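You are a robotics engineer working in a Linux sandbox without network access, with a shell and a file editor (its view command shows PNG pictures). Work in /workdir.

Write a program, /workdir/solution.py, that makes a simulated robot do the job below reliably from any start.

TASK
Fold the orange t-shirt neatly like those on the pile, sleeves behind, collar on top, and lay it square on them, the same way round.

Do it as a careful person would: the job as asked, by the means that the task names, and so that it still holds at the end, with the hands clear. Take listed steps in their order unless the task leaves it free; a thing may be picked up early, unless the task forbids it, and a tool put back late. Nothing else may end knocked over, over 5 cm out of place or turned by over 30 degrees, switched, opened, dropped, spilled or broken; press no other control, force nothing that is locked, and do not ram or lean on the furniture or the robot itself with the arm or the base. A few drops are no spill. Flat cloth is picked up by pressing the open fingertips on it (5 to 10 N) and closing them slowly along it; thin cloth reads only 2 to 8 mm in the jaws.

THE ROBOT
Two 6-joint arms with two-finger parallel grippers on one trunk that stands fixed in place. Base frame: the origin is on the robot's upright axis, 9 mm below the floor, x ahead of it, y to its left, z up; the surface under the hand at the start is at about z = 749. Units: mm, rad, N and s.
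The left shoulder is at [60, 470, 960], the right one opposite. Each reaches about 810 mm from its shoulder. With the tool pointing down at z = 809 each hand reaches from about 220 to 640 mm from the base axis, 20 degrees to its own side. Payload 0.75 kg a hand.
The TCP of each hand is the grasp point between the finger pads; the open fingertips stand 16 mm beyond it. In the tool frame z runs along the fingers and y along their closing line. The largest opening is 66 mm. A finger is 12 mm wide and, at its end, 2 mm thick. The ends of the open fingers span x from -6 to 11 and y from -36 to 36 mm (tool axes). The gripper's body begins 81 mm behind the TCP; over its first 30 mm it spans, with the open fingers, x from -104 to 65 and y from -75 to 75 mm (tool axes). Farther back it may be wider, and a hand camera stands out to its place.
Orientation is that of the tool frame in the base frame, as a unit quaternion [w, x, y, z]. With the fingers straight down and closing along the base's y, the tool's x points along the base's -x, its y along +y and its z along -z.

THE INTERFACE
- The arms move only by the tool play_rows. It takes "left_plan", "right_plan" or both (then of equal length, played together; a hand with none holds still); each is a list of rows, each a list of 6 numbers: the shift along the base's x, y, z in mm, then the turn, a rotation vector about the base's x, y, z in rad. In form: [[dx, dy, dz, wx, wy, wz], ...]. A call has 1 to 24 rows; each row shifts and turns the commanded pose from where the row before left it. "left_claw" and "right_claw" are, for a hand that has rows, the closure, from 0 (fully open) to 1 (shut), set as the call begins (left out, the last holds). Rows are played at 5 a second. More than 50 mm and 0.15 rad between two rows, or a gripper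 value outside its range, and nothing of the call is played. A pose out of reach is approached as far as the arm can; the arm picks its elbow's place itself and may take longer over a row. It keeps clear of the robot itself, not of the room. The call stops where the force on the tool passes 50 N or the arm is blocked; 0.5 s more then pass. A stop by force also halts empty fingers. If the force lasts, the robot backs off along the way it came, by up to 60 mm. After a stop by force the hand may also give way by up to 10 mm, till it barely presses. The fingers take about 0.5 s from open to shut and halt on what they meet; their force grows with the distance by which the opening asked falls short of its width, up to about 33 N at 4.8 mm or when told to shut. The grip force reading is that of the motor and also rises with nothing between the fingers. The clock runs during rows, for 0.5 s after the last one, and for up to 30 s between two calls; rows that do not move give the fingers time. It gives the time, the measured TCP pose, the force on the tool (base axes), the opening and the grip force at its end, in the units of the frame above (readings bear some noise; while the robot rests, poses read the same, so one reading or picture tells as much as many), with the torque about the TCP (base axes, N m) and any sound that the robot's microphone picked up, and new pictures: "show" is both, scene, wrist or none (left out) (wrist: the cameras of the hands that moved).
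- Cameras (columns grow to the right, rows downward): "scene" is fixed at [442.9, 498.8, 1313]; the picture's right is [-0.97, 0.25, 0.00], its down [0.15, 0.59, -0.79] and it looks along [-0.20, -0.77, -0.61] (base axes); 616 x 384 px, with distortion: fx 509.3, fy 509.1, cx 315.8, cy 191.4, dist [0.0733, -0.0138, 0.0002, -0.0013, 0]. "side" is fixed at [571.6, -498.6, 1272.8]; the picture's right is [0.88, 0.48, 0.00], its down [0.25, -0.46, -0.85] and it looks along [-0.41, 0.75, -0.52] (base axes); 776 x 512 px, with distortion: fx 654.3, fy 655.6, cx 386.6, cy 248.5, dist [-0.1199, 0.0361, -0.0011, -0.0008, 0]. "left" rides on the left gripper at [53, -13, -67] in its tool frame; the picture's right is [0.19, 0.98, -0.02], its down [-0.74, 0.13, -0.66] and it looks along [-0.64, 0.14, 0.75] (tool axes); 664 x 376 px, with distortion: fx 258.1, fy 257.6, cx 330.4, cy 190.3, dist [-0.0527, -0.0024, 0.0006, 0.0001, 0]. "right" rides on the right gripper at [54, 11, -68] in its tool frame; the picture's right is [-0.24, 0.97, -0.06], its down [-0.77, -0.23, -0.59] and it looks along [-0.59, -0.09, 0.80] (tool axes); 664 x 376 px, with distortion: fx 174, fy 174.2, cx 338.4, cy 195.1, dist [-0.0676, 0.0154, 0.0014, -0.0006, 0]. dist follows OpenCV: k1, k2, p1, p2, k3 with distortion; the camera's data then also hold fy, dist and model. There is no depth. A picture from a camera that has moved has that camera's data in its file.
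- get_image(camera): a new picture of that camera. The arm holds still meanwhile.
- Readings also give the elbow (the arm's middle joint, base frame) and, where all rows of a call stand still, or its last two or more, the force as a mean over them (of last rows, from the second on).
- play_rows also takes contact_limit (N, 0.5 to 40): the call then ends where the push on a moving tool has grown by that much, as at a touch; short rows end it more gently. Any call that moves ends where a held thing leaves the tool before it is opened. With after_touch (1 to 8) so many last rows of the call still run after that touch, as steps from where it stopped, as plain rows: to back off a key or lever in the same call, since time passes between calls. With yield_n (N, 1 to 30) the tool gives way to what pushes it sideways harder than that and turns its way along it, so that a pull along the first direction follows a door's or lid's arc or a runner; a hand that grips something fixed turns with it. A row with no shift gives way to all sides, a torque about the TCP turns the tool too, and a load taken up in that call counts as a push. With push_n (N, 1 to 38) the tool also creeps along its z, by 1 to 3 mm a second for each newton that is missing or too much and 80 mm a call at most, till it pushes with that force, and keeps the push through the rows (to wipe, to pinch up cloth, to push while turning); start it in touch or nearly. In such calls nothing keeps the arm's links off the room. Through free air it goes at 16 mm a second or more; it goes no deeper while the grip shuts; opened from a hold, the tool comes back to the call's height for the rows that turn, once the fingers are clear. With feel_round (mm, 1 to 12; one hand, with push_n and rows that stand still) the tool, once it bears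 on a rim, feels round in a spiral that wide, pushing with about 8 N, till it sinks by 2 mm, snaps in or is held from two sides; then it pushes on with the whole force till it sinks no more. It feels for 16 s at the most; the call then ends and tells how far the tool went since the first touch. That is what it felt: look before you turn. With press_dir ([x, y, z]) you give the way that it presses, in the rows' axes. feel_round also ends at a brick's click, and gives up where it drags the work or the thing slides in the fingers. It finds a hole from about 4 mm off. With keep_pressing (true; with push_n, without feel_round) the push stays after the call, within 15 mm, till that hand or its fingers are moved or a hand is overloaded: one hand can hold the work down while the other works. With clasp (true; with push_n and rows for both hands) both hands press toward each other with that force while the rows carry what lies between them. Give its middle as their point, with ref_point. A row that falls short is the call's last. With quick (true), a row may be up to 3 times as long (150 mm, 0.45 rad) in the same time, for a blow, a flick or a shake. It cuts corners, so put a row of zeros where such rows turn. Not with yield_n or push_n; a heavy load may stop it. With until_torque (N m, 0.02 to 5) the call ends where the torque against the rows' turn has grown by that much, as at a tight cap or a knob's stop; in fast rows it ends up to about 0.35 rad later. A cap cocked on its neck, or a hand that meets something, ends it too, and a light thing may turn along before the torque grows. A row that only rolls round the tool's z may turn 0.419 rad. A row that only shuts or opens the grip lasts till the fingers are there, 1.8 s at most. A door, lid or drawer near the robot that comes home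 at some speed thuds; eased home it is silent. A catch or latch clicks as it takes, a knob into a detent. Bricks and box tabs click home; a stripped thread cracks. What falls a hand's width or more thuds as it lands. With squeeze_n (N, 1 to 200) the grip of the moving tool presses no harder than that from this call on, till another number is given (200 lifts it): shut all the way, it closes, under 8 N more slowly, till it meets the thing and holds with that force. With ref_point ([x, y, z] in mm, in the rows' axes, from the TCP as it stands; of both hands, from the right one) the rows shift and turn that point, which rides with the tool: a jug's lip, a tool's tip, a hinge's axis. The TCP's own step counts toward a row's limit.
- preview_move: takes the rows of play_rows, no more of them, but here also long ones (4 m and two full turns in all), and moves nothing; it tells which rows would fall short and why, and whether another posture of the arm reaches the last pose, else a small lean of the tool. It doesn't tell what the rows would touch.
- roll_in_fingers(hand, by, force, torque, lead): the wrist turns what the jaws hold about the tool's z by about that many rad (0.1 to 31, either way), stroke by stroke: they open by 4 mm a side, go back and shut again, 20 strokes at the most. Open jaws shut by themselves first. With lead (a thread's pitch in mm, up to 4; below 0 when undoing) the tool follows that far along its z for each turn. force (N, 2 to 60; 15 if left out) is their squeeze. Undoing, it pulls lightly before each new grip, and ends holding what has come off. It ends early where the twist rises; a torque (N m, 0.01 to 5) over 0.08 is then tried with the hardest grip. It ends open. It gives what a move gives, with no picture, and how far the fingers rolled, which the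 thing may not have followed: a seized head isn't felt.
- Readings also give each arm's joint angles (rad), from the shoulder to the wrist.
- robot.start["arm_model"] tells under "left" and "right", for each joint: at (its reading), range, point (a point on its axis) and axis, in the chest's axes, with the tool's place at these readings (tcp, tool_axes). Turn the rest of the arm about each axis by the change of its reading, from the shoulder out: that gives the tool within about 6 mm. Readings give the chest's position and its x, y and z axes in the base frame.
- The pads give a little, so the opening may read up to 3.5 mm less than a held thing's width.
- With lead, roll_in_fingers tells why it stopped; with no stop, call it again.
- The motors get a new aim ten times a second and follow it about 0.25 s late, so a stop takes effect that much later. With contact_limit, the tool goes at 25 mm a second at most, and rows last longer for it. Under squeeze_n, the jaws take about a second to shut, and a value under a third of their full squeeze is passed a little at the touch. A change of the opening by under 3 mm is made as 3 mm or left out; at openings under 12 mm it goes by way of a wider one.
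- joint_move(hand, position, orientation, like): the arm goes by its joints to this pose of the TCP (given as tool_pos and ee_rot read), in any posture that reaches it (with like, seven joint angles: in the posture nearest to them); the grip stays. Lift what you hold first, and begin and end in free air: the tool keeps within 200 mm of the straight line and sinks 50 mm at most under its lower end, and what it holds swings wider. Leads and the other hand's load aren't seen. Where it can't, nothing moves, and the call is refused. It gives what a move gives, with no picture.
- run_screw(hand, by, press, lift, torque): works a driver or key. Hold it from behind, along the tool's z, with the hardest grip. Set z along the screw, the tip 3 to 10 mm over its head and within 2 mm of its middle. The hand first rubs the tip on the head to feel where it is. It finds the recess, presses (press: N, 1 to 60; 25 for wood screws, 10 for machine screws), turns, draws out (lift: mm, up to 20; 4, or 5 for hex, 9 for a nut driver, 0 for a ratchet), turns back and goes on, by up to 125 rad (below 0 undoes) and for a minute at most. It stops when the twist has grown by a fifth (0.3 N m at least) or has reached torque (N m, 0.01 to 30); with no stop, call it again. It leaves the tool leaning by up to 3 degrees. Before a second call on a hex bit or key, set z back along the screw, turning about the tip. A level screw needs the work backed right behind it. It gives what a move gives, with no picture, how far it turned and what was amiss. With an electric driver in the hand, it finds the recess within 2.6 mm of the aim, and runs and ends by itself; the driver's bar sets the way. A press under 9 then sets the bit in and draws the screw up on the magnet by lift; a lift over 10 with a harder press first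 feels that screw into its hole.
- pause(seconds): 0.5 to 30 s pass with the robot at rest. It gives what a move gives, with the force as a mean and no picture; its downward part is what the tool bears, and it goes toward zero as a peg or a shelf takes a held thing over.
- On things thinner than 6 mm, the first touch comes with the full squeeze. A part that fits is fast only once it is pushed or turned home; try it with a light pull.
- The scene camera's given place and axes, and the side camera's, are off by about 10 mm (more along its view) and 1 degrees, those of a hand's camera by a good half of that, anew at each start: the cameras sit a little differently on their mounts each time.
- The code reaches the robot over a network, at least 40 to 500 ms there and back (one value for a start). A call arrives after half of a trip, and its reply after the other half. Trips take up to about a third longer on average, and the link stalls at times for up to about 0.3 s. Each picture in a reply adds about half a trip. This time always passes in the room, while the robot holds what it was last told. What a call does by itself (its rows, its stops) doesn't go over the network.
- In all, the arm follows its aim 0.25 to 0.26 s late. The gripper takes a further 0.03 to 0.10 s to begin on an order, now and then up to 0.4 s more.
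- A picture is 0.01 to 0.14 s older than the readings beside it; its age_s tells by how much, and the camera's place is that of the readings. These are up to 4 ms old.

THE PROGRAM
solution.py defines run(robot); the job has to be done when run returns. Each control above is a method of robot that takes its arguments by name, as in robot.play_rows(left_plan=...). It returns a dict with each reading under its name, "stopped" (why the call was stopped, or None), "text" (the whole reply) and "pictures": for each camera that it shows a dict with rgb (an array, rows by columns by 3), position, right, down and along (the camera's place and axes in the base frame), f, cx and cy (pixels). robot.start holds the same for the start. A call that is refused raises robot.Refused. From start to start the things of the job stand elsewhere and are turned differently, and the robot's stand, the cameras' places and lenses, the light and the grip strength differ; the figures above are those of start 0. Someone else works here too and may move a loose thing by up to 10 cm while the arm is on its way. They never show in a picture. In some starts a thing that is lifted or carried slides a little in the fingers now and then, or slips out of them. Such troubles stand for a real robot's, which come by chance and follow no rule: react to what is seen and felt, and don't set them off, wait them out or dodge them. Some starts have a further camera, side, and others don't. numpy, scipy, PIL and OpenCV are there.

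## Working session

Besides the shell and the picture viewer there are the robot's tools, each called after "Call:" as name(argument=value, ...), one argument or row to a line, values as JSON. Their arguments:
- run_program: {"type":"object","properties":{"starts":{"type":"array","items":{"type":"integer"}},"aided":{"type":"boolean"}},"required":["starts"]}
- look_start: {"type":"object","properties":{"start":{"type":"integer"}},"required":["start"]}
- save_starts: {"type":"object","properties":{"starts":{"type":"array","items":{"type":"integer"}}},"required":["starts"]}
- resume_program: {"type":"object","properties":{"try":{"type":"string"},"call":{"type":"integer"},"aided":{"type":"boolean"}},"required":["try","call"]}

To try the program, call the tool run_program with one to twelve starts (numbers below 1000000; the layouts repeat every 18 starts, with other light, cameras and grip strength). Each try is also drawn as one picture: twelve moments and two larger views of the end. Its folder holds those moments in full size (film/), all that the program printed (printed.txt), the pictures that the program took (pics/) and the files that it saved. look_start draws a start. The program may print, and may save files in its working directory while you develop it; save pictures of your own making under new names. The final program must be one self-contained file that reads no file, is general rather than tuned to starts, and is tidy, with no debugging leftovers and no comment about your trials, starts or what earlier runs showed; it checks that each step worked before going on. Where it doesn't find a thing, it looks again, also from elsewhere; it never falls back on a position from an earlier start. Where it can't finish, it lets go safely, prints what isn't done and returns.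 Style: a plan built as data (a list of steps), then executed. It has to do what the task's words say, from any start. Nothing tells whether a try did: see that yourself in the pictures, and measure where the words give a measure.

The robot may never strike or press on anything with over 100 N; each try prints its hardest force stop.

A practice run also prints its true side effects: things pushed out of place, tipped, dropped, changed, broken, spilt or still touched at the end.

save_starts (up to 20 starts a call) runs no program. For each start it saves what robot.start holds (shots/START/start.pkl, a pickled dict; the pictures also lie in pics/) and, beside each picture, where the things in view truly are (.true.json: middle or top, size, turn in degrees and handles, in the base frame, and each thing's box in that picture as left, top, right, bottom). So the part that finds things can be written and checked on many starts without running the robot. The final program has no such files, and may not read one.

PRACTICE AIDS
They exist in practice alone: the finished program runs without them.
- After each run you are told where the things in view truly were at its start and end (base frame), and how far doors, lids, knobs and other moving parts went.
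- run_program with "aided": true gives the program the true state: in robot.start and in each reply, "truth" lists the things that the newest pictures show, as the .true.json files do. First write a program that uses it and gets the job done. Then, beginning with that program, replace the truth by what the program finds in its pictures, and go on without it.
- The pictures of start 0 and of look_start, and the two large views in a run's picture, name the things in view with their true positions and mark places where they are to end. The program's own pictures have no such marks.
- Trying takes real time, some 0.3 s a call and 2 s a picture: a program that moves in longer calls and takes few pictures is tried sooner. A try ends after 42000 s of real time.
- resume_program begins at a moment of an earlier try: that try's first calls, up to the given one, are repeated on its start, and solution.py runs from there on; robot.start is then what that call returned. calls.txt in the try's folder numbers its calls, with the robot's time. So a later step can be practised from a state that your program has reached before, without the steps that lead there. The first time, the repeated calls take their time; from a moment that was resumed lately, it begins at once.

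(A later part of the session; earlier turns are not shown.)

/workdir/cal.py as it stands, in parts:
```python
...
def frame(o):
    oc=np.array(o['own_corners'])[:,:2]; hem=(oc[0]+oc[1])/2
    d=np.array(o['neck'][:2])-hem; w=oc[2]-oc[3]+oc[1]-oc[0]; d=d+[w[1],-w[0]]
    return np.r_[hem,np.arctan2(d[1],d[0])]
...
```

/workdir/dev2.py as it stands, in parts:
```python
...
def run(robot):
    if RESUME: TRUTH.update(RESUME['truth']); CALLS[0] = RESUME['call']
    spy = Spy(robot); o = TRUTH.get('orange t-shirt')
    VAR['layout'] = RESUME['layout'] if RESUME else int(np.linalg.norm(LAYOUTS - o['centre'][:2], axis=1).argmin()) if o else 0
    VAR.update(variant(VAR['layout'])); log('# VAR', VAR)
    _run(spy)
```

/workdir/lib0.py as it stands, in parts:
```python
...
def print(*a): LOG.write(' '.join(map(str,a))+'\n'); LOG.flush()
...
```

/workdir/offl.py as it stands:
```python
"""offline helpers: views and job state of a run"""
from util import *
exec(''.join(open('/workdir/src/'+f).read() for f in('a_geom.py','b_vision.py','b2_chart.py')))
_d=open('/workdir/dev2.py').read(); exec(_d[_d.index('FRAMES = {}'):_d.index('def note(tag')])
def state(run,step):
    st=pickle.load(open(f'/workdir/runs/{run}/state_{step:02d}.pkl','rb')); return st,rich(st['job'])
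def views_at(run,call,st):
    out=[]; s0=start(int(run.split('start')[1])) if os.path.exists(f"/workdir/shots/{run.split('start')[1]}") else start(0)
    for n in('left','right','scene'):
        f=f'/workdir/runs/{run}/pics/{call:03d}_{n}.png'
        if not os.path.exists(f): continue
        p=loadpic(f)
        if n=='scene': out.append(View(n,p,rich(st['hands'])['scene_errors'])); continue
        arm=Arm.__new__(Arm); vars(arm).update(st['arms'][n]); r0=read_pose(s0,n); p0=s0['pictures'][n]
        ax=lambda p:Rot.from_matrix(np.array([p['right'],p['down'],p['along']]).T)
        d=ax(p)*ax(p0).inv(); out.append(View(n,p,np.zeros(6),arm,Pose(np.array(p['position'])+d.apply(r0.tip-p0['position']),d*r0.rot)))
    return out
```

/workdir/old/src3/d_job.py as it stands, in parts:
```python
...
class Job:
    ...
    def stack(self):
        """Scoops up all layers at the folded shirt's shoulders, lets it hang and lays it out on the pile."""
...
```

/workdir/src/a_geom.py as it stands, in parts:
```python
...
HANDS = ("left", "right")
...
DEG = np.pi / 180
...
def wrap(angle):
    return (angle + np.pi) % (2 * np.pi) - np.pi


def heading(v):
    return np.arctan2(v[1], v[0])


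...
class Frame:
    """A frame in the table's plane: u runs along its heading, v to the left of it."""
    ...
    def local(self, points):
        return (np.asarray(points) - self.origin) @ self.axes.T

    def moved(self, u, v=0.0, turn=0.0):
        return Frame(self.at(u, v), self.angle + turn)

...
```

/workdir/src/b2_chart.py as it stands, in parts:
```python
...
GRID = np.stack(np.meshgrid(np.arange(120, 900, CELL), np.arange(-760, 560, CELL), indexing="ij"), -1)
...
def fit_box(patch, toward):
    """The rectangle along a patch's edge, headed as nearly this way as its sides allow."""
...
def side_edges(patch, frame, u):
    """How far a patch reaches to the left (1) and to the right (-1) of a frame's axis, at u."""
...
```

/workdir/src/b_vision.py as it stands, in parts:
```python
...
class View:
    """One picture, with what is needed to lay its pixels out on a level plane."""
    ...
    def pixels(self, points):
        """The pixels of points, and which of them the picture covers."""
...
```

View /workdir/v/m.png

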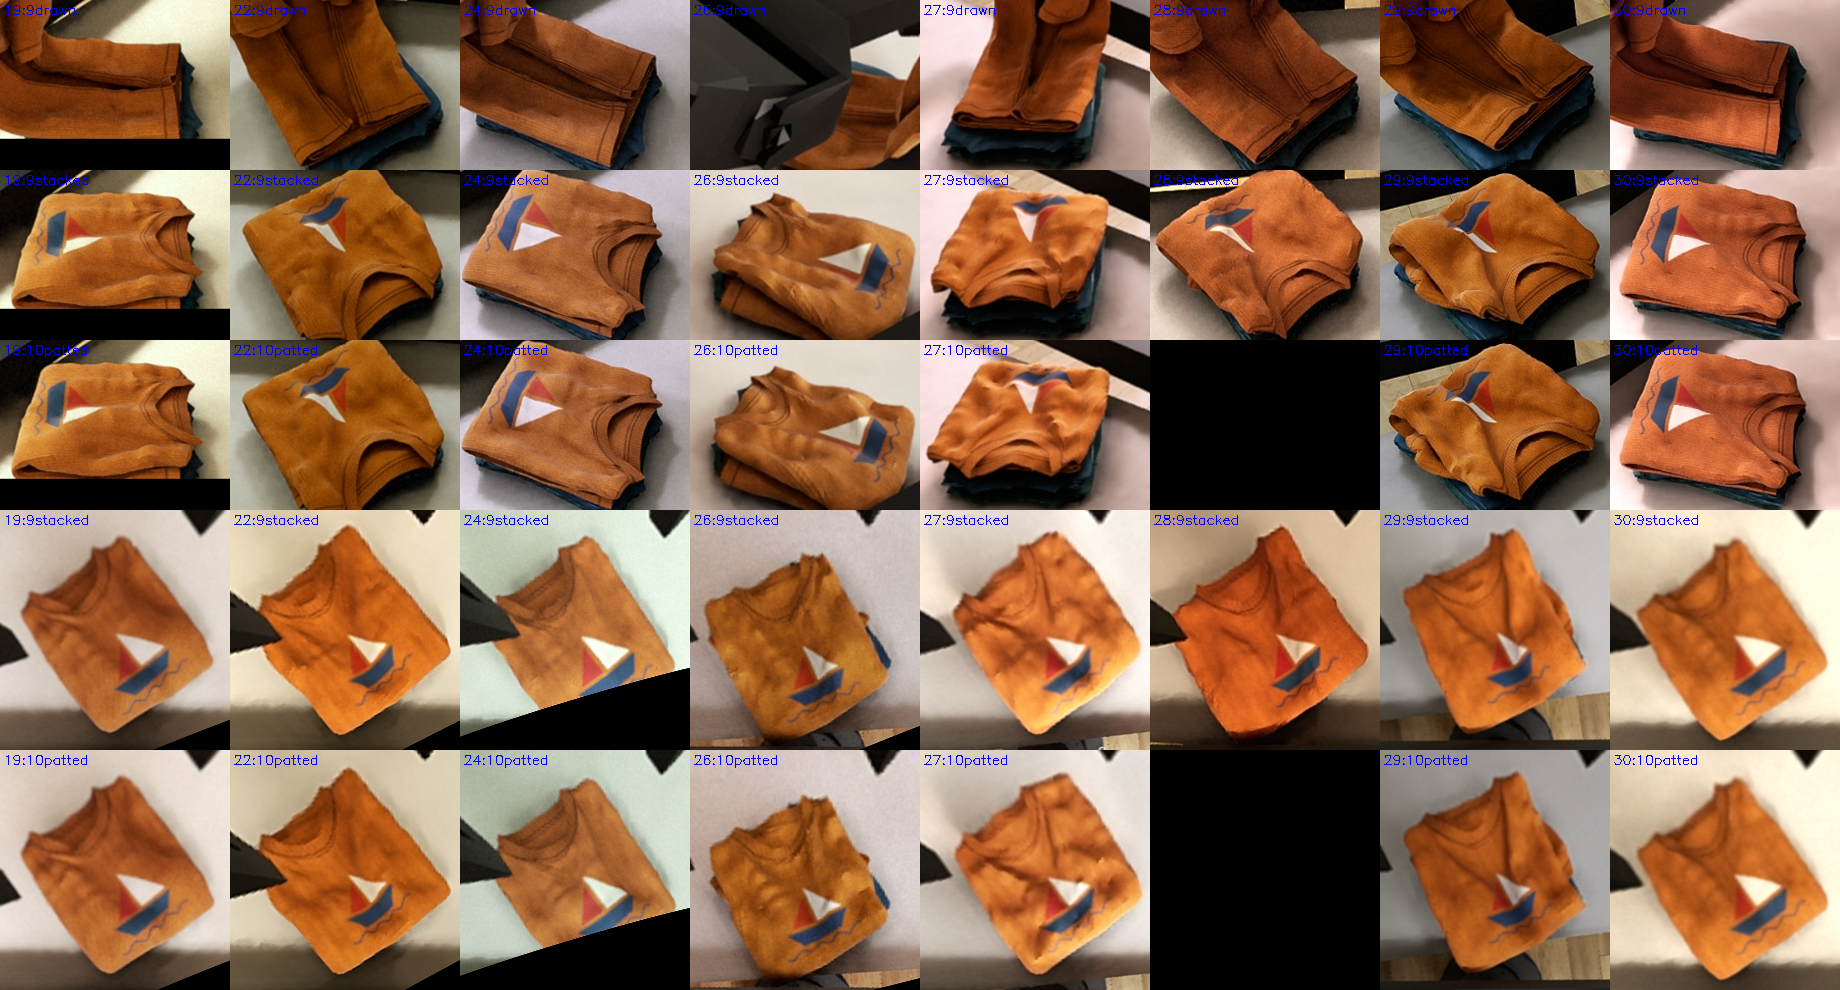

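```bash
cd /workdir && awk '/STEP fold in the near/{n++} n>=1' runs/044_start34/log.txt | grep -E 'fold_side|pinch|TROUBLE|# shirt|TRUE' | sed 's/ q \[[^]]*\]//; s/corners: .*top_z/top_z/; s/  */ /g' | cut -c1-190 | head -48; echo; for r in 043 042; do awk '/STEP fold in the near/{n++} n>=1' runs/${r}_start34/log.txt | grep -E 'fold_side|pinch' | sed 's/ q \[[^]]*\]//; s/  */ /g' | cut -c1-190 | head -9; done; grep '# cal' runs/04[234]_start34/log.txt
```

```text
15 swing<hover<fold_side l t 50.2 aim [284. 217. 777.] err [-1.6 0.6 11. ] rot [-0.3 1.6 0.6] z [ 4. -1. -100.] Fz 1.4 w 36.0 187
15 swing<hover<fold_side r t 50.2 aim [332. -68. 777.] err [ 3.5 -3.4 0.2] rot [ 0.7 0.5 -0.7] z [ 4. -1. -100.] Fz 1.1 w 36.0 187
16 press<fold_side l t 52.4 aim [284. 217. 731.] err [ 0.9 0.2 10.5] rot [ 0.1 0.5 -0.4] z [ 4. -1. -100.] Fz 0.8 w 36.0 193
16 press<fold_side r t 52.4 aim [332. -68. 731.] err [ 0.9 -1.3 8.4] rot [0.5 0.2 0.3] z [ 4. -1. -100.] Fz 13.8 w 36.2 193
17 press<fold_side l t 53.4 aim [284. 217. 725.] err [ 2. -0. 14.5] rot [-0. 0.2 -0.3] z [ 4. -1. -100.] Fz 21.6 w 36.2 210
18 press<fold_side l t 54.5 aim [284. 217. 731.] err [1.7 0.1 8.7] rot [ 0.1 0.3 -0.3] z [ 4. -1. -100.] Fz 8.0 w 36.0 228
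19 shift<pinch l t 55.9 aim [284. 217. 732.] err [-0. 0.4 7.4] rot [ 0.2 0.3 -0.4] z [ 4. -1. -100.] Fz 3.7 w 3.2 255
19 shift<pinch r t 55.9 aim [332. -68. 732.] err [0.9 0.7 8.1] rot [ 0.6 -0.4 0.3] z [ 4. -1. -100.] Fz 9.2 w 0.0 255
# TROUBLE the fingers closed on nothing @19 t56
# shirt [ 457.8 -138.6] 81.0 [110.7 273.6] 9.4 @24 t65
 TRUE orange t-shi {centre: [498,101,740],top_z: 756,own_corners: [[641,-135,740],[328,-102,740],[272,243,743],[755,167,739]],lies_open: 0.97,neck: [519,293,739]}
# TROUBLE check @24 t65
# shirt [ 474.2 -115.2] 84.0 [1000. 1000.] 16.1 @30 t79
 TRUE orange t-shi {centre: [512,124,741],top_z: 765,own_corners: [[647,-117,741],[376,-96,740],[274,236,743],[754,213,739]],lies_open: 0.93,neck: [510,321,739]}
31 swing<hover<fold_side l t 82.7 aim [281. 225. 777.] err [-2.7 0.6 9.7] rot [-0.6 1.6 0.8] z [ 4. -0. -100.] Fz 1.5 w 35.6 459
31 swing<hover<fold_side r t 82.7 aim [341. -55. 777.] err [-1.5 -7.1 0.7] rot [-0.1 1.2 -0.5] z [ 10. -1. -100.] Fz 1.9 w 36.0 459
32 press<fold_side l t 85.2 aim [281. 225. 731.] err [0.7 2.1 9.3] rot [ 0.2 0.2 -0.3] z [ 4. -0. -100.] Fz 1.7 w 35.6 467
32 press<fold_side r t 85.2 aim [341. -55. 731.] err [ 0.6 -5.1 9.2] rot [-0.4 0.4 0.4] z [ 10. -1. -100.] Fz 20.3 w 36.6 467
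33 press<fold_side l t 86.2 aim [281. 225. 725.] err [ 1.6 1.8 13.5] rot [-0.2 -0.1 -0.3] z [ 4. -0. -100.] Fz 18.7 w 35.2 482
33 press<fold_side r t 86.2 aim [341. -55. 737.] err [ 0.6 -5. 3.2] rot [-0.4 0.4 0.4] z [ 10. -1. -100.] Fz 12.2 w 36.4 482
34 press<fold_side l t 87.2 aim [281. 225. 731.] err [1.2 1.9 7.7] rot [-0.1 0. -0.3] z [ 4. -0. -100.] Fz 7.7 w 35.8 499
35 shift<pinch l t 88.6 aim [281. 225. 732.] err [1.8 1.2 7.2] rot [ 0.1 0.2 -0.5] z [ 4. -0. -100.] Fz 5.0 w 2.4 521
35 shift<pinch r t 88.6 aim [341. -55. 738.] err [-5.3 -0.1 0.4] rot [-0.2 0.4 1. ] z [ 10. -1. -100.] Fz 5.2 w 0.0 521
# TROUBLE the fingers closed on nothing @35 t89
# shirt [ 474.5 -122. ] 85.5 [ 70.3 279.9] 10.8 @40 t97
 TRUE orange t-shi {centre: [508,124,741],top_z: 766,own_corners: [[644,-116,741],[376,-98,740],[268,237,742],[753,215,739]],lies_open: 0.93,neck: [507,318,739]}
# TROUBLE check @40 t97
# shirt [ 486.5 -114.8] 86.2 [1000. 1000.] 17.5 @46 t113
 TRUE orange t-shi {centre: [522,130,741],top_z: 768,own_corners: [[663,-102,739],[411,-101,740],[280,226,743],[757,225,739]],lies_open: 0.91,neck: [511,328,739]}
47 swing<hover<fold_side l t 116.1 aim [285. 217. 777.] err [1.2 2.3 8.7] rot [-0.6 1.5 0.8] z [ 4. -0. -100.] Fz 1.5 w 36.0 672
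47 swing<hover<fold_side r t 116.1 aim [351. -60. 777.] err [-0.7 -9.5 -2.2] rot [-0.2 1.1 -0.7] z [ -1. 0. -100.] Fz 1.9 w 35.8 672
48 press<fold_side l t 118.2 aim [285. 217. 731.] err [0.5 1.2 8.3] rot [-0.1 0.4 -0.3] z [ 4. -0. -100.] Fz 2.4 w 36.0 676
48 press<fold_side r t 118.2 aim [351. -60. 731.] err [ 0.7 -1.7 7.2] rot [ 0. 0.4 -0.2] z [ -1. 0. -100.] Fz 12.3 w 35.2 676
49 press<fold_side l t 119.2 aim [285. 217. 726.] err [ 2. 0.2 13.1] rot [-0.5 -0. -0.3] z [ 4. -0. -100.] Fz 17.4 w 35.6 690
50 press<fold_side l t 120.3 aim [285. 217. 732.] err [1.3 0.6 7. ] rot [-0.3 0. -0.3] z [ 4. -0. -100.] Fz 4.4 w 36.2 706
51 press<fold_side l t 121.3 aim [285. 217. 728.] err [ 1.6 0.2 10.7] rot [-0.3 -0. -0.3] z [ 4. -0. -100.] Fz 9.6 w 36.0 721
52 shift<pinch l t 122.7 aim [285. 217. 729.] err [ 2.9 -0.9 10.4] rot [-0.6 -0.3 -0.5] z [ 4. -0. -100.] Fz 8.4 w 2.4 742
52 shift<pinch r t 122.7 aim [351. -60. 732.] err [ 7. -1.3 6.1] rot [ 0.7 -0.1 -0.3] z [ -1. 0. -100.] Fz 9.4 w 0.0 742
# TROUBLE the fingers closed on nothing @52 t123
# shirt [ 496.7 -115.6] 88.6 [ 64.1 274.9] 11.1 @57 t131
 TRUE orange t-shi {centre: [518,130,741],top_z: 768,own_corners: [[663,-102,739],[409,-100,740],[272,226,743],[755,233,739]],lies_open: 0.92,neck: [504,323,739]}
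# TROUBLE check @57 t131
# shirt [ 496. -111.6] 87.0 [1000. 1000.] 17.4 @63 t147
 TRUE orange t-shi {centre: [525,132,741],top_z: 766,own_corners: [[675,-95,739],[419,-101,740],[281,220,743],[755,233,739]],lies_open: 0.91,neck: [509,329,739]}
64 swing<hover<fold_side l t 150.1 aim [289. 217. 777.] err [-0.1 2.7 9.4] rot [-0.4 1.5 0.5] z [ 4. -0. -100.] Fz 1.6 w 36.0 891
64 swing<hover<fold_side r t 150.1 aim [359. -59. 777.] err [-1.7 -5.8 -0.8] rot [ 0. 1.2 -0.6] z [ 4. -0. -100.] Fz 1.4 w 35.8 891
65 press<fold_side l t 152.2 aim [289. 217. 731.] err [1.6 0.5 8.7] rot [-0.1 0.4 -0.3] z [ 4. -0. -100.] Fz 1.8 w 36.0 895
65 press<fold_side r t 152.2 aim [359. -59. 731.] err [ 0.2 -1.8 8.1] rot [0.2 0.1 0.3] z [ 4. -0. -100.] Fz 12.2 w 36.0 895

15 swing<hover<fold_side l t 49.8 aim [280. 206. 777.] err [-1.8 0.5 10.9] rot [-0.7 1.5 0.5] z [ 4. -0. -100.] Fz 1.7 w 36.0 148
15 swing<hover<fold_side r t 49.8 aim [353. -71. 777.] err [ 0.6 -6.3 -2. ] rot [ 0.4 1.2 -0.5] z [ 4. -0. -100.] Fz 1.6 w 36.0 148
16 press<fold_side l t 51.9 aim [280. 206. 731.] err [ 0.9 -0.6 9.6] rot [-0.1 0.5 -0.2] z [ 4. -0. -100.] Fz 2.2 w 36.0 152
16 press<fold_side r t 51.9 aim [353. -71. 731.] err [-0.4 -0.8 8.6] rot [0.6 0. 0.5] z [ 4. -0. -100.] Fz 13.2 w 36.2 152
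17 press<fold_side l t 53.0 aim [280. 206. 726.] err [ 1.9 -0.8 12.5] rot [-0.3 0.2 -0.2] z [ 4. -0. -100.] Fz 15.3 w 35.6 163
18 press<fold_side l t 54.0 aim [280. 206. 731.] err [ 1.7 -0.7 7.6] rot [-0.2 0.1 -0.3] z [ 4. -0. -100.] Fz 7.3 w 36.0 176
19 shift<pinch l t 55.4 aim [280. 206. 732.] err [ 1.7 -1.2 7.3] rot [-0.2 0.2 -0.3] z [ 4. -0. -100.] Fz 5.4 w 2.2 193
19 shift<pinch r t 55.4 aim [353. -71. 732.] err [4. 1. 8.4] rot [ 1.1 -0.7 0.3] z [ 4. -0. -100.] Fz 8.9 w 2.2 193
20 haul<fold_side<attempt l t 57.1 aim [346. 202. 837.] err [-6.9 1.8 1.3] rot [ 0.5 1.1 -0.1] z [ 0. 0. -100.] Fz 0.7 w 2.2 213
15 swing<hover<fold_side l t 50.0 aim [279. 207. 777.] err [-2.1 1.2 10.5] rot [-0.6 1.5 0.5] z [ 4. -0. -100.] Fz 1.6 w 36.0 159
15 swing<hover<fold_side r t 50.0 aim [347. -70. 777.] err [ 0.8 -6.6 -1.4] rot [ 0.3 1. -0.5] z [ 4. -0. -100.] Fz 1.2 w 36.0 159
16 press<fold_side l t 52.1 aim [279. 207. 731.] err [ 0.7 1.6 10.3] rot [ 0.2 0.6 -0.4] z [ 4. -0. -100.] Fz 0.7 w 36.0 166
16 press<fold_side r t 52.1 aim [347. -70. 731.] err [ 0.2 -1.8 8.9] rot [ 0.5 -0.1 0.3] z [ 4. -0. -100.] Fz 12.7 w 36.0 166
17 press<fold_side l t 53.2 aim [279. 207. 725.] err [ 2. 0.7 13.8] rot [ 0.1 0.3 -0.2] z [ 4. -0. -100.] Fz 16.4 w 35.6 183
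18 press<fold_side l t 54.2 aim [279. 207. 731.] err [1.6 0.8 8. ] rot [ 0.1 0.2 -0.2] z [ 4. -0. -100.] Fz 5.0 w 36.0 200
19 press<fold_side l t 55.2 aim [279. 207. 727.] err [ 1.7 0.6 11.2] rot [ 0.1 0.2 -0.2] z [ 4. -0. -100.] Fz 10.1 w 35.8 217
19 press<fold_side r t 55.2 aim [347. -70. 736.] err [ 0.2 -1.8 3.4] rot [ 0.5 -0.1 0.3] z [ 4. -0. -100.] Fz 7.3 w 36.0 217
20 shift<pinch l t 56.6 aim [279. 207. 728.] err [ 3.7 -1.7 10.4] rot [-0.5 -0.1 -0.5] z [ 4. -0. -100.] Fz 10.5 w 2.4 244
runs/042_start34/log.txt:# cal [221.3 -52.6] -7.6 738.7 [100.9 100.2] [0.6 0.3 0.5 0.3 0.5 0.6 0.6 0.4 1.  0.6 0.8 0.7 0.7 0.5 0.2] @7 t21
runs/043_start34/log.txt:# cal [221.4 -52.6] -7.7 739.0 [101.  100.3] [0.6 0.3 0.5 0.3 0.6 0.6 0.7 0.3 1.2 0.7 0.6 0.7 0.6 0.4 0.2] @7 t20
runs/044_start34/log.txt:# cal [222.  -52.7] -7.6 739.0 [100.9 100.1] [0.7 0.3 0.4 0.2 0.4 0.5 0.5 0.3 0.9 0.6 0.6 0.6 0.7 0.4 0.2] @7 t21
```

```bash
cd /workdir && awk '/STEP turn the shirt cross/{n++} n==1' runs/044_start34/log.txt | sed 's/ q \[[^]]*\]//; s/corners: .*top_z/top_z/; s/  */ /g' | cut -c1-190 | head -20; cat > top.py <<'E'
"""top.py RUN STEP x y size pic:cam ...: top views of saved pictures"""
from offl import *
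import sys
run=sys.argv[1]; st,job=state(run,int(sys.argv[2])); x0,y0,S=map(float,sys.argv[3:6]); ims=[]
for t in sys.argv[6:]:
    n,c=t.split(':'); V=[v for v in views_at(run,int(n),st) if v.name[0]==c][0]
    x,y=np.meshgrid(x0-(np.arange(380)-190)*S/380,y0-(np.arange(380)-190)*S/380,indexing='ij')
    im=cv2.remap(V.rgb,V.pixels(np.dstack([x,y,x*0+job['table']+3]))[0].astype('f4'),None,cv2.INTER_CUBIC)[...,::-1].copy(); cv2.putText(im,t,(3,14),0,0.5,(255,0,0),1); ims.append(im)
cv2.imwrite('v/m.png',np.hstack(ims))
E
ls runs/044_start34/pics | grep right.png | tr '\n' ' '
```

```text
# STEP turn the shirt crosswise @9 t29
10 swing<hover<slide_shirt l t 33.4 aim [563. 6. 797.] err [-2.7 10.2 -6.5] rot [ 0.1 1.6 -0.4] z [ 35. -38. -86.] Fz 0.8 w 40.0 36
10 swing<hover<slide_shirt r t 33.4 aim [ 280. -111. 797.] err [-1. -7.8 3.3] rot [-0.9 -0.7 0. ] z [ 0. 0. -100.] Fz 0.3 w 40.0 36
# moved? 0.2 0.5 @10 t33
11 press<slide_shirt l t 35.8 aim [563. 6. 735.] err [ 3.4 -0.4 5. ] rot [-0.7 -0.3 -0.1] z [ 35. -38. -85.] Fz 5.7 w 40.0 42
11 press<slide_shirt r t 35.8 aim [ 280. -111. 735.] err [ 0.1 -0.5 6.5] rot [-0.1 -0.4 -0.1] z [ 0. 0. -100.] Fz 7.3 w 40.0 42
12 slide_shirt<attempt<exec l t 41.7 aim [405. 214. 735.] err [ 6.3 -1.8 4.8] rot [ 0.2 -2.4 0.7] z [ 0. 0. -100.] Fz 3.8 w 39.8 154
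12 slide_shirt<attempt<exec r t 41.7 aim [571. -63. 735.] err [-5. 9.9 7.1] rot [1.7 1. 0.2] z [ 16. 42. -90.] Fz 9.3 w 40.2 154
13 shift<slide_shirt l t 43.0 aim [405. 214. 805.] err [-3.9 1.2 -7.2] rot [ 1.3 -0.8 0.7] z [ 0. 0. -100.] Fz -3.7 w 40.0 176
13 shift<slide_shirt r t 43.0 aim [571. -63. 805.] err [ -9.9 2.2 -26.4] rot [-0.2 3.3 0.1] z [ 16. 42. -90.] Fz -3.3 w 40.0 176
14 swing<survey<see_shirt l t 46.8 aim [ 340. 305. 1037.] err [-2.1 -1.1 -0.9] rot [-0.3 1.9 0.2] z [ 2. -3. -100.] Fz -1.6 w 66.0 183
14 swing<survey<see_shirt r t 46.8 aim [ 340. -115. 1037.] err [ 4.1 0.9 -15.2] rot [-0.4 1.4 -0.2] z [ 2. 3. -100.] Fz -2.2 w 66.0 183
# shirt [ 461.8 -136.3] 80.0 [1000. 1000.] 14.3 @14 t47
 TRUE orange t-shi {centre: [508,101,741],top_z: 760,own_corners: [[650,-133,746],[346,-106,739],[271,245,739],[759,156,739]],lies_open: 0.94,neck: [530,292,739]}
# STEP fold in the near side @14 t47
15 swing<hover<fold_side l t 50.2 aim [284. 217. 777.] err [-1.6 0.6 11. ] rot [-0.3 1.6 0.6] z [ 4. -1. -100.] Fz 1.4 w 36.0 187
15 swing<hover<fold_side r t 50.2 aim [332. -68. 777.] err [ 3.5 -3.4 0.2] rot [ 0.7 0.5 -0.7] z [ 4. -1. -100.] Fz 1.1 w 36.0 187
# moved? 1.2 0.9 @15 t50
16 press<fold_side l t 52.4 aim [284. 217. 731.] err [ 0.9 0.2 10.5] rot [ 0.1 0.5 -0.4] z [ 4. -1. -100.] Fz 0.8 w 36.0 193
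16 press<fold_side r t 52.4 aim [332. -68. 731.] err [ 0.9 -1.3 8.4] rot [0.5 0.2 0.3] z [ 4. -1. -100.] Fz 13.8 w 36.2 193
000_right.png 001_right.png 002_right.png 003_right.png 005_right.png 006_right.png 008_right.png 009_right.png 010_right.png 011_right.png 012_right.png 017_right.png 018_right.png 029_right.png 030_right.png 036_right.png 037_right.png 048_right.png 049_right.png 055_right.png 056_right.png 068_right.png 069_right.png 074_right.png 075_right.png 086_right.png 
```

```bash
cd /workdir && python top.py 044_start34 3 480 90 620 17:r 29:r 36:r 74:r 17:s; for r in 036 042 043 044; do for d in runs/${r}_*; do awk -v n=${d##*start} '/STEP fold in the near/{exit} /# shirt/{gsub(/[][]/,""); printf "%s:%.0f,%.0f,%.0f°,m%.1f  ", n,$3,$4,$5,$8}' $d/log.txt; done; echo; done
```

```text
18:499,-119,87°,m7.8  19:500,-113,88°,m4.0  20:495,-116,86°,m5.5  21:493,-115,87°,m6.9  22:496,-118,87°,m6.5  24:504,-119,88°,m4.0  27:498,-115,88°,m6.4  29:488,-113,86°,m5.7  30:504,-119,88°,m3.9  32:498,-115,87°,m3.9  33:488,-112,86°,m4.5  34:495,-125,86°,m8.0  
0:493,-118,86°,m8.1  19:495,-116,86°,m4.5  23:498,-114,87°,m4.5  25:495,-111,87°,m5.1  26:488,-113,86°,m8.1  27:496,-113,87°,m6.3  28:502,-118,87°,m5.9  3:490,-112,86°,m6.4  31:488,-113,85°,m7.3  34:493,-126,86°,m7.1  35:501,-115,87°,m5.2  6:504,-116,89°,m4.8  
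20:495,-117,87°,m5.6  21:495,-117,87°,m8.1  22:498,-117,87°,m7.0  24:505,-118,88°,m4.1  27:495,-116,87°,m5.1  29:489,-116,86°,m7.4  30:503,-120,88°,m3.5  31:488,-113,85°,m7.1  32:500,-115,88°,m3.3  33:494,-116,87°,m5.0  34:498,-125,87°,m7.5  35:501,-113,87°,m4.5  
16:504,-118,88°,m4.5  19:498,-112,87°,m4.5  21:496,-114,87°,m7.6  22:493,-118,86°,m8.9  24:507,-120,89°,m3.7  26:495,-117,87°,m7.7  27:498,-115,88°,m5.7  28:500,-120,88°,m5.5  29:490,-115,86°,m6.5  30:503,-120,88°,m3.8  33:492,-113,86°,m4.2  34:462,-136,80°,m14.3  
```

View /workdir/v/m.png

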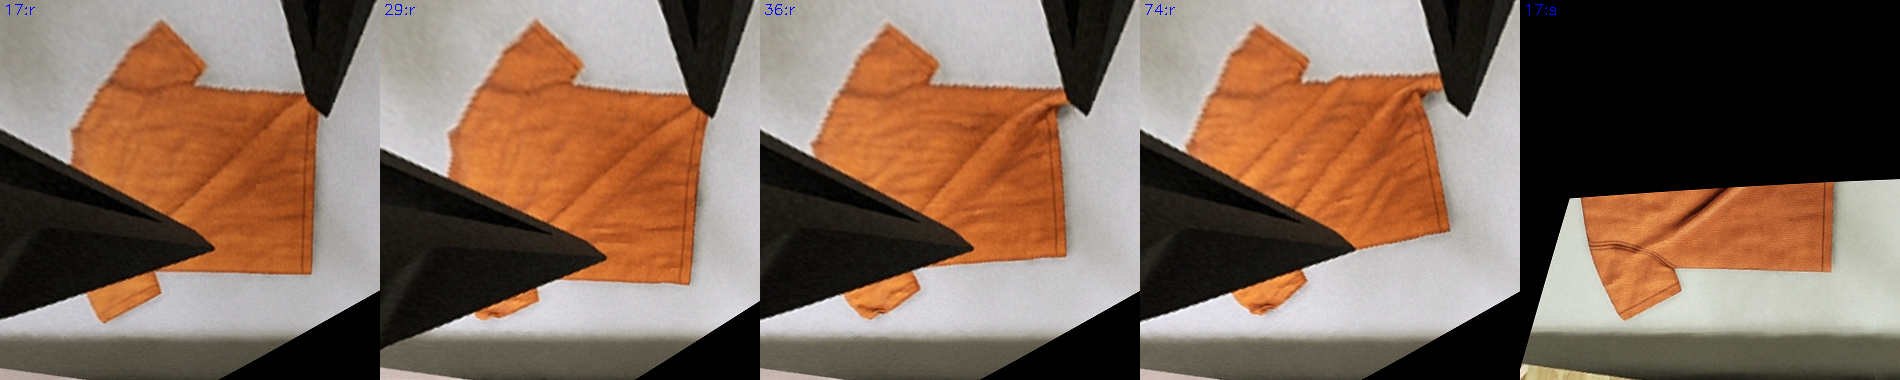

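```bash
cd /workdir && cat > steps.py <<'E'
"""steps.py RUN tags starts: top views (better of both hand cameras) of the shirt, in its own frame"""
from offl import *
import sys
rows=[]
for n in sys.argv[3].split(','):
    row=[]
    for tag in sys.argv[2].split(','):
        H,W=250,{'2':280,'3':220,'4':220}.get(tag[0],140)
        try: pics,T,z=pickle.load(open(f'runs/{sys.argv[1]}_start{n}/look_{tag}.pkl','rb'))
        except Exception: row.append(np.zeros((H,W,3),'u1')); continue
        o=T['orange t-shirt']; c=np.array(o['corners'])[:,:2].mean(0); a=heading(np.array(o['neck'][:2])-o['centre'][:2]) if 'strip' in tag else np.pi/2
        F=Frame(c,a).moved(0 if 'strip' in tag else 35); u,v=np.meshgrid(-(np.arange(H)-H/2)*2.,-(np.arange(W)-W/2)*2.,indexing='ij')
        P=np.dstack([F.origin+np.stack([u,v],-1)@F.axes,u*0+z+4]); ims=[]
        for h in HANDS:
            V=View('',pics[h],np.zeros(6)); q,ok=V.pixels(P); ims.append(cv2.remap(V.rgb,q.astype('f4'),None,cv2.INTER_CUBIC)*ok[...,None])
        ims.sort(key=lambda i:(i.max(2)<55).sum()); bad=ndimage.binary_dilation(ndimage.binary_opening(ims[0].max(2)<60,iterations=2),iterations=3)
        im=np.where(bad[...,None],ims[1],ims[0])[...,::-1].astype('u1').copy(); cv2.putText(im,n+':'+tag,(3,14),0,0.45,(255,0,0),1); row.append(im)
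    rows.append(np.hstack(row))
if len(rows)%2: rows.append(rows[0]*0)
cv2.imwrite('v/m.png',np.hstack([np.vstack(rows[::2]),np.vstack(rows[1::2])]))
E
python steps.py 044 2shirt,3shirt,4shirt,5strip,7strip 28,26,29,22,24,19
```

```text
(no output)
```

View /workdir/v/m.png

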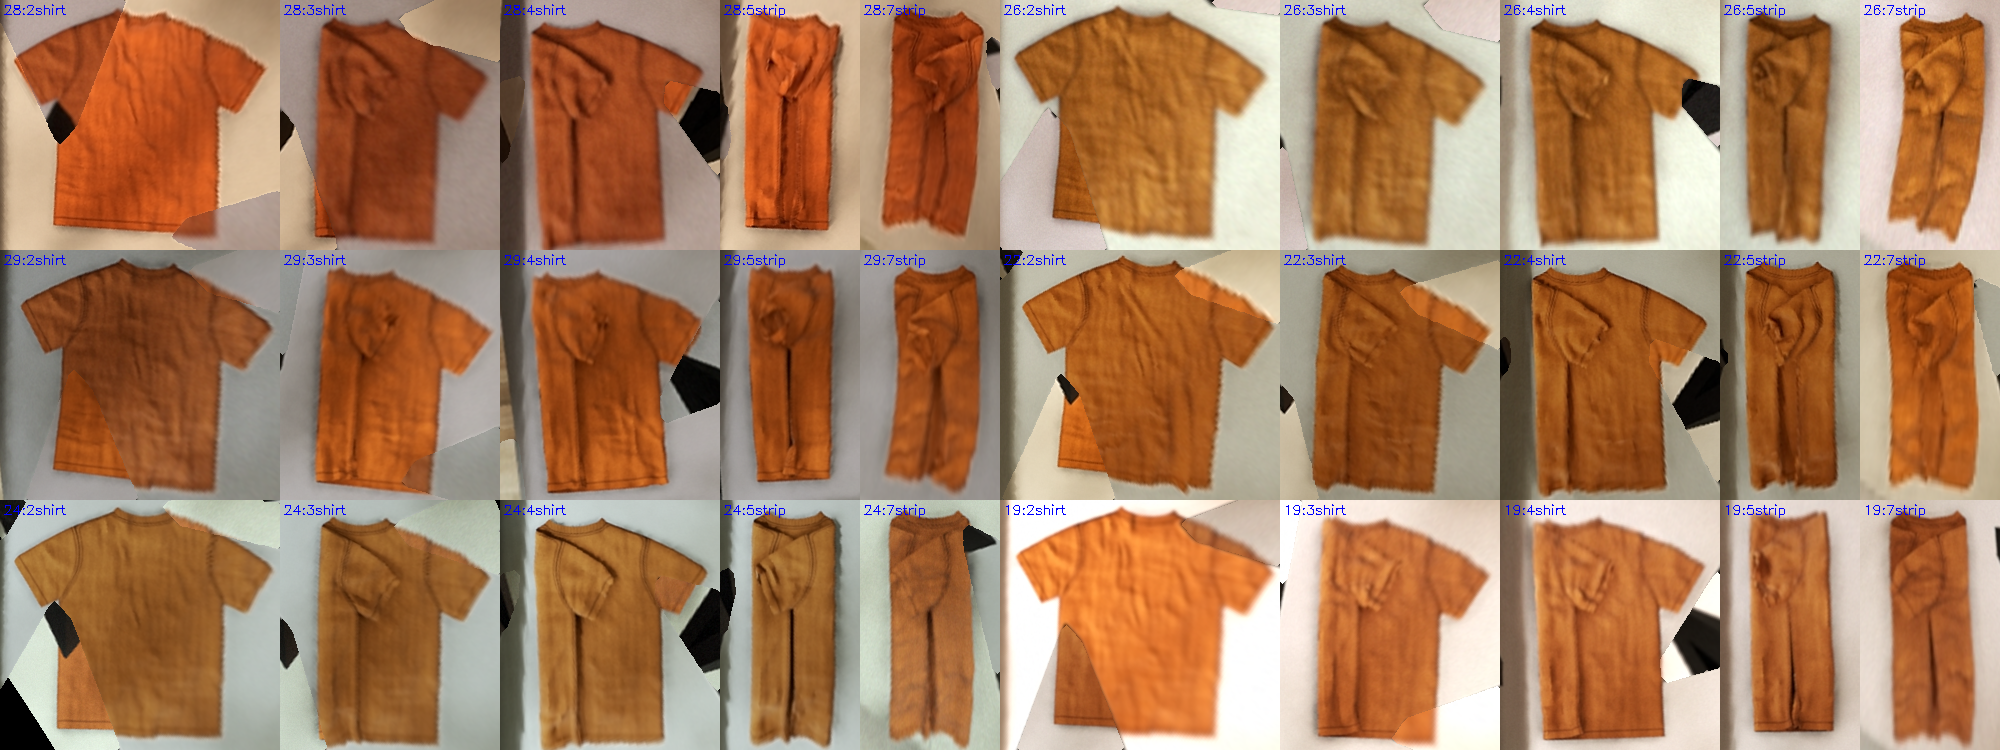

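```bash
cd /workdir && cat > t_sh.py <<'E'
from offl import *
import sys,re
R=[]
for run in sys.argv[1:]:
  for d in sorted(glob.glob(f'runs/{run}_*'),key=lambda d:int(d.split('start')[1].split('_')[0])):
    try: st,job=state(d[5:],9); L=lambda t:pickle.load(open(f'{d}/look_{t}.pkl','rb'))[1]['orange t-shirt']; s=L('9stacked')
    except Exception: continue
    P=job['pile']; E=P.frame.moved(P.length/2); cloth=job['cloth']
    strip=fit_box(cloth,job['shirt'].angle+np.pi); F=strip.frame.moved(-strip.length/2)
    e=[side_edges(cloth,F,u) for u in(34,120,220,300,380)]; w=[x[1]+x[-1] for x in e]; m=[(x[1]-x[-1])/2 for x in e]
    al,ac=F.local(GRID[cloth.cells]).T; top=[np.median([al[np.abs(ac-m[0]-sd*(w[0]/2-x))<2].min() for x in range(12,31,3)]) for sd in(1,-1)]
    o=L('8fetched'); C=F.local(np.array(o['corners'])[:,:2]); C=C[np.argsort(C[:,0])][2:]; C=C[np.argsort(-C[:,1])]
    l=L('9lifted'); H=E.local(np.array(l['corners'])[:,:2]); H=H[np.argsort(H[:,0])][2:]
    S=E.local(np.array(s['corners'])[:,:2]); S=S[np.argsort(S[:,0])]
    drift=H[:,1].mean()-{'042':0,'043':-4}.get(run,-10); neck=F.local(o['neck'][:2])[1]-m[0]
    R.append((drift,top[0]-top[1],neck,C[0,0]-C[1,0],m[1]-m[0],wrap(P.frame.angle-strip.frame.angle)/DEG))
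    print(run,'%2s'%d.split('start')[1],'W %.0f seen'%job['width'],*['%.0f'%x for x in w],'hem %.0f rear %.0f front %.0f'%(np.ptp(H[:,1]),np.ptp(S[:2,1]),np.ptp(S[2:,1])),'| drift %3.0f top %3.0f neck %3.0f hemskew %3.0f bend %3.0f ang %.0f'%R[-1])
R=np.array(R); print(np.corrcoef(R.T)[0].round(2))
for cols in([1],[1,2],[1,2,3],[1,4],[1,2,3,4,5]):
    A=np.c_[R[:,cols],np.ones(len(R))]; x=np.linalg.lstsq(A,R[:,0],rcond=None)[0]; print(cols,x.round(2),np.std(R[:,0]-A@x).round(1),R[:,0].std().round(1))
E
python t_sh.py 042 043 044
```

```text
042  0 W 175 seen 161 154 148 152 153 hem 162 rear 179 front 160 | drift  14 top   9 neck  -2 hemskew  21 bend  -2 ang -0
042  3 W 176 seen 153 152 152 152 141 hem 158 rear 170 front 170 | drift   8 top   3 neck   3 hemskew  19 bend   2 ang 1
042  6 W 174 seen 152 146 146 145 136 hem 155 rear 176 front 172 | drift  12 top  -0 neck  -1 hemskew   5 bend  -4 ang -2
042 19 W 176 seen 143 142 141 142 142 hem 161 rear 163 front 167 | drift  15 top   7 neck  11 hemskew   7 bend  -1 ang -1
042 23 W 177 seen 157 149 149 151 148 hem 163 rear 170 front 164 | drift  11 top   4 neck  -0 hemskew  11 bend  -2 ang -3
042 25 W 178 seen 163 151 152 156 152 hem 161 rear 170 front 177 | drift  12 top   3 neck   2 hemskew  10 bend  -4 ang -0
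042 26 W 176 seen 163 150 144 145 140 hem 154 rear 178 front 175 | drift  15 top  -8 neck  -2 hemskew  17 bend   0 ang -2
042 27 W 173 seen 152 151 149 156 150 hem 163 rear 167 front 204 | drift  24 top   2 neck  16 hemskew  15 bend  -3 ang 1
042 28 W 177 seen 156 150 155 158 155 hem 163 rear 181 front 169 | drift  28 top   6 neck  -2 hemskew  18 bend   3 ang 1
042 31 W 178 seen 174 168 162 163 159 hem 169 rear 181 front 186 | drift   3 top   5 neck   0 hemskew  21 bend  -4 ang -1
042 34 W 178 seen 167 164 160 161 157 hem 165 rear 194 front 189 | drift  19 top   8 neck   4 hemskew  16 bend   0 ang -1
042 35 W 172 seen 148 143 146 151 149 hem 166 rear 168 front 191 | drift  11 top   8 neck   1 hemskew  12 bend  -3 ang -2
043 20 W 177 seen 148 145 149 152 150 hem 159 rear 177 front 161 | drift  10 top   7 neck  11 hemskew  20 bend  -0 ang -1
043 21 W 176 seen 157 149 145 149 149 hem 162 rear 175 front 171 | drift  -6 top   2 neck   4 hemskew  17 bend  -3 ang 2
043 22 W 178 seen 174 160 153 159 156 hem 170 rear 198 front 183 | drift  -1 top   8 neck   0 hemskew  18 bend  -3 ang 2
043 24 W 178 seen 159 153 153 157 154 hem 166 rear 172 front 165 | drift  17 top  -1 neck   4 hemskew  10 bend  -2 ang -2
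043 27 W 174 seen 153 152 146 145 142 hem 154 rear 164 front 170 | drift  12 top   3 neck  12 hemskew  13 bend  -3 ang -2
043 29 W 179 seen 150 149 148 154 151 hem 167 rear 179 front 177 | drift  34 top   1 neck  10 hemskew  35 bend   3 ang -1
043 30 W 174 seen 152 144 152 149 146 hem 165 rear 183 front 183 | drift  30 top  -5 neck  -5 hemskew  10 bend  -1 ang 0
043 31 W 178 seen 164 159 158 161 156 hem 163 rear 176 front 175 | drift  14 top  -1 neck   7 hemskew  23 bend  -1 ang -1
043 32 W 174 seen 159 152 154 155 153 hem 162 rear 185 front 173 | drift  16 top   5 neck  -3 hemskew   9 bend  -3 ang -1
043 33 W 179 seen 166 155 152 156 153 hem 166 rear 177 front 180 | drift  -1 top   6 neck  -1 hemskew  11 bend  -4 ang -2
043 34 W 178 seen 171 164 165 165 156 hem 163 rear 201 front 174 | drift  14 top  21 neck  -3 hemskew   5 bend  -2 ang -1
043 35 W 172 seen 157 148 146 141 137 hem 158 rear 174 front 178 | drift   1 top   5 neck  -6 hemskew   8 bend  -4 ang -2
044 16 W 176 seen 162 154 155 154 148 hem 161 rear 182 front 176 | drift  14 top   2 neck  -4 hemskew   2 bend  -1 ang -1
044 19 W 176 seen 141 140 141 148 145 hem 159 rear 165 front 179 | drift  18 top   6 neck   9 hemskew  10 bend  -2 ang -1
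044 21 W 176 seen 167 156 147 147 138 hem 148 rear 176 front 180 | drift  15 top   1 neck   5 hemskew  18 bend  -5 ang 0
044 22 W 177 seen 167 156 154 162 161 hem 169 rear 191 front 174 | drift   5 top   6 neck   5 hemskew  24 bend  -2 ang 2
044 24 W 178 seen 157 147 148 149 147 hem 162 rear 179 front 181 | drift  23 top  -1 neck   4 hemskew   8 bend  -3 ang -2
044 26 W 176 seen 163 145 143 141 124 hem 142 rear 186 front 179 | drift  68 top -11 neck -13 hemskew  21 bend  10 ang 1
044 27 W 174 seen 151 146 142 144 139 hem 150 rear 176 front 177 | drift  25 top   3 neck  14 hemskew  14 bend  -1 ang 1
044 28 W 177 seen 175 161 163 165 156 hem 166 rear 204 front 185 | drift   9 top  17 neck -10 hemskew  22 bend  -2 ang 1
044 29 W 179 seen 156 150 150 154 144 hem 163 rear 187 front 139 | drift  39 top -10 neck   2 hemskew  33 bend   6 ang -2
044 30 W 174 seen 147 138 142 144 140 hem 162 rear 174 front 165 | drift  20 top  -0 neck  -5 hemskew   3 bend  -5 ang -1
044 33 W 179 seen 162 153 151 153 147 hem 163 rear 181 front 175 | drift  15 top   1 neck   5 hemskew  16 bend  -4 ang -3
[ 1.   -0.54 -0.13  0.25  0.78  0.08]
[1] [-1.15 19.74] 11.0 13.1
[1, 2] [-1.15 -0.23 20.2 ] 10.9 13.1
[1, 2, 3] [-1.07 -0.3   0.33 15.24] 10.6 13.1
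[1, 4] [-0.57  2.81 22.05] 7.6 13.1
[1, 2, 3, 4, 5] [-0.57  0.1  -0.42  3.35  0.37 29.15] 7.2 13.1
```

```bash
cd /workdir && cat > t_fw.py <<'E'
from offl import *
import sys,re
R=[]
for run in sys.argv[1:]:
  for d in sorted(glob.glob(f'runs/{run}_*'),key=lambda d:int(d.split('start')[1].split('_')[0])):
    try: J={k:state(d[5:],k)[1] for k in(3,4,5,6,9)}; L=lambda t:pickle.load(open(f'{d}/look_{t}.pkl','rb'))[1]['orange t-shirt']; s=L('9stacked')
    except Exception: continue
    def wid(k,u): e=side_edges(J[k]['cloth'],J[k]['shirt'],u); return e[1]+e[-1]
    def near(k,u): return side_edges(J[k]['cloth'],J[k]['shirt'],u)[1]
    P=J[9]['pile']; E=P.frame.moved(P.length/2); S=E.local(np.array(s['corners'])[:,:2]); S=S[np.argsort(S[:,0])]
    R.append((int(run),int(d.split('start')[1]),wid(3,200),wid(4,200),wid(5,200),near(4,350),near(5,350),wid(6,200),wid(6,360),np.ptp(S[:2,1]),np.ptp(S[:,1])))
R=np.array(sorted(R,key=lambda r:r[1])); print('run st flat200 one200 one200b near350 near350b two200 two360 rear all')
for a,b in zip(R[:18],np.r_[R[18:],R[:1]*0]): print(*['%4.0f'%x for x in a],' |',*['%4.0f'%x for x in b])
print(R.mean(0).round(),R.std(0).round(1)); print(np.corrcoef(R.T)[-4:,2:].round(2))
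E
python t_fw.py 042 043 044
```

```text
run st flat200 one200 one200b near350 near350b two200 two360 rear all
  42    0  299  228  238   70   75  154  168  179  179  |   43   27  313  237  238   77   84  150  156  164  174
  42    3  307  235  236   94   77  156  166  170  182  |   44   27  312  233  236   75   81  148  156  176  197
  42    6  322  229  238   66   76  154  154  176  176  |   42   28  311  237  244   76   81  160  163  181  186
  44   16  318  238  240   71   74  154  162  182  182  |   44   28  309  237  242   76   79  165  174  204  204
  42   19  315  237  239   76   80  152  153  163  169  |   43   29  305  232  232   72   77  156  164  179  189
  44   19  318  234  238   73   77  150  152  165  179  |   44   29  311  226  233   73   79  151  163  187  187
  43   20  313  235  240   76   79  156  160  177  177  |   43   30  316  233  240   65   69  156  156  183  190
  43   21  306  232  238   70   89  158  160  175  176  |   44   30  316  226  232   62   68  148  150  174  181
  44   21  308  228  238   79   95  160  174  176  185  |   42   31  301  237  240   80   81  163  178  181  186
  43   22  309  248  246   79   87  170  180  198  198  |   43   31  303  241  245   88  261  162  170  176  181
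  44   22  302  245  242   82   85  166  174  191  191  |   43   32  321  238  238   75   75  162  166  185  185
  42   23  319  237  236   71   80  156  164  170  173  |   43   33  314  233  239   75  253  162  172  177  184
  43   24  322  240  244   77   79  158  162  172  175  |   44   33  319  236  242   75   85  158  164  181  185
  44   24  320  238  242   74  252  154  160  179  181  |   42   34  311  242  252   81   88  168  178  194  195
  42   25  318  235  240   72   81  160  170  170  177  |   43   34  314  241  244   82   78  170  178  201  201
  42   26  303  232  236   76   84  150  160  178  183  |   42   35  316  233  234   73   85  154  160  168  191
  44   26  303  227  224   69   80  146  158  186  188  |   43   35  318  233  236   71   80  156  160  174  178
  42   27  312  239  244   75   88  158  158  167  204  |    0    0    0    0    0    0    0    0    0    0    0
[ 43.  25. 312. 235. 239.  75.  95. 157. 164. 179. 185.] [ 0.8  8.3  6.5  5.   4.9  6.  49.2  6.   8.   9.9  8.7]
[[-0.12  0.69  0.74  0.5   0.14  1.    0.86  0.61  0.44]
 [-0.39  0.48  0.5   0.57  0.17  0.86  1.    0.65  0.44]
 [-0.25  0.31  0.31  0.14 -0.04  0.61  0.65  1.    0.66]
 [-0.25  0.27  0.26  0.19 -0.08  0.44  0.44  0.66  1.  ]]
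```

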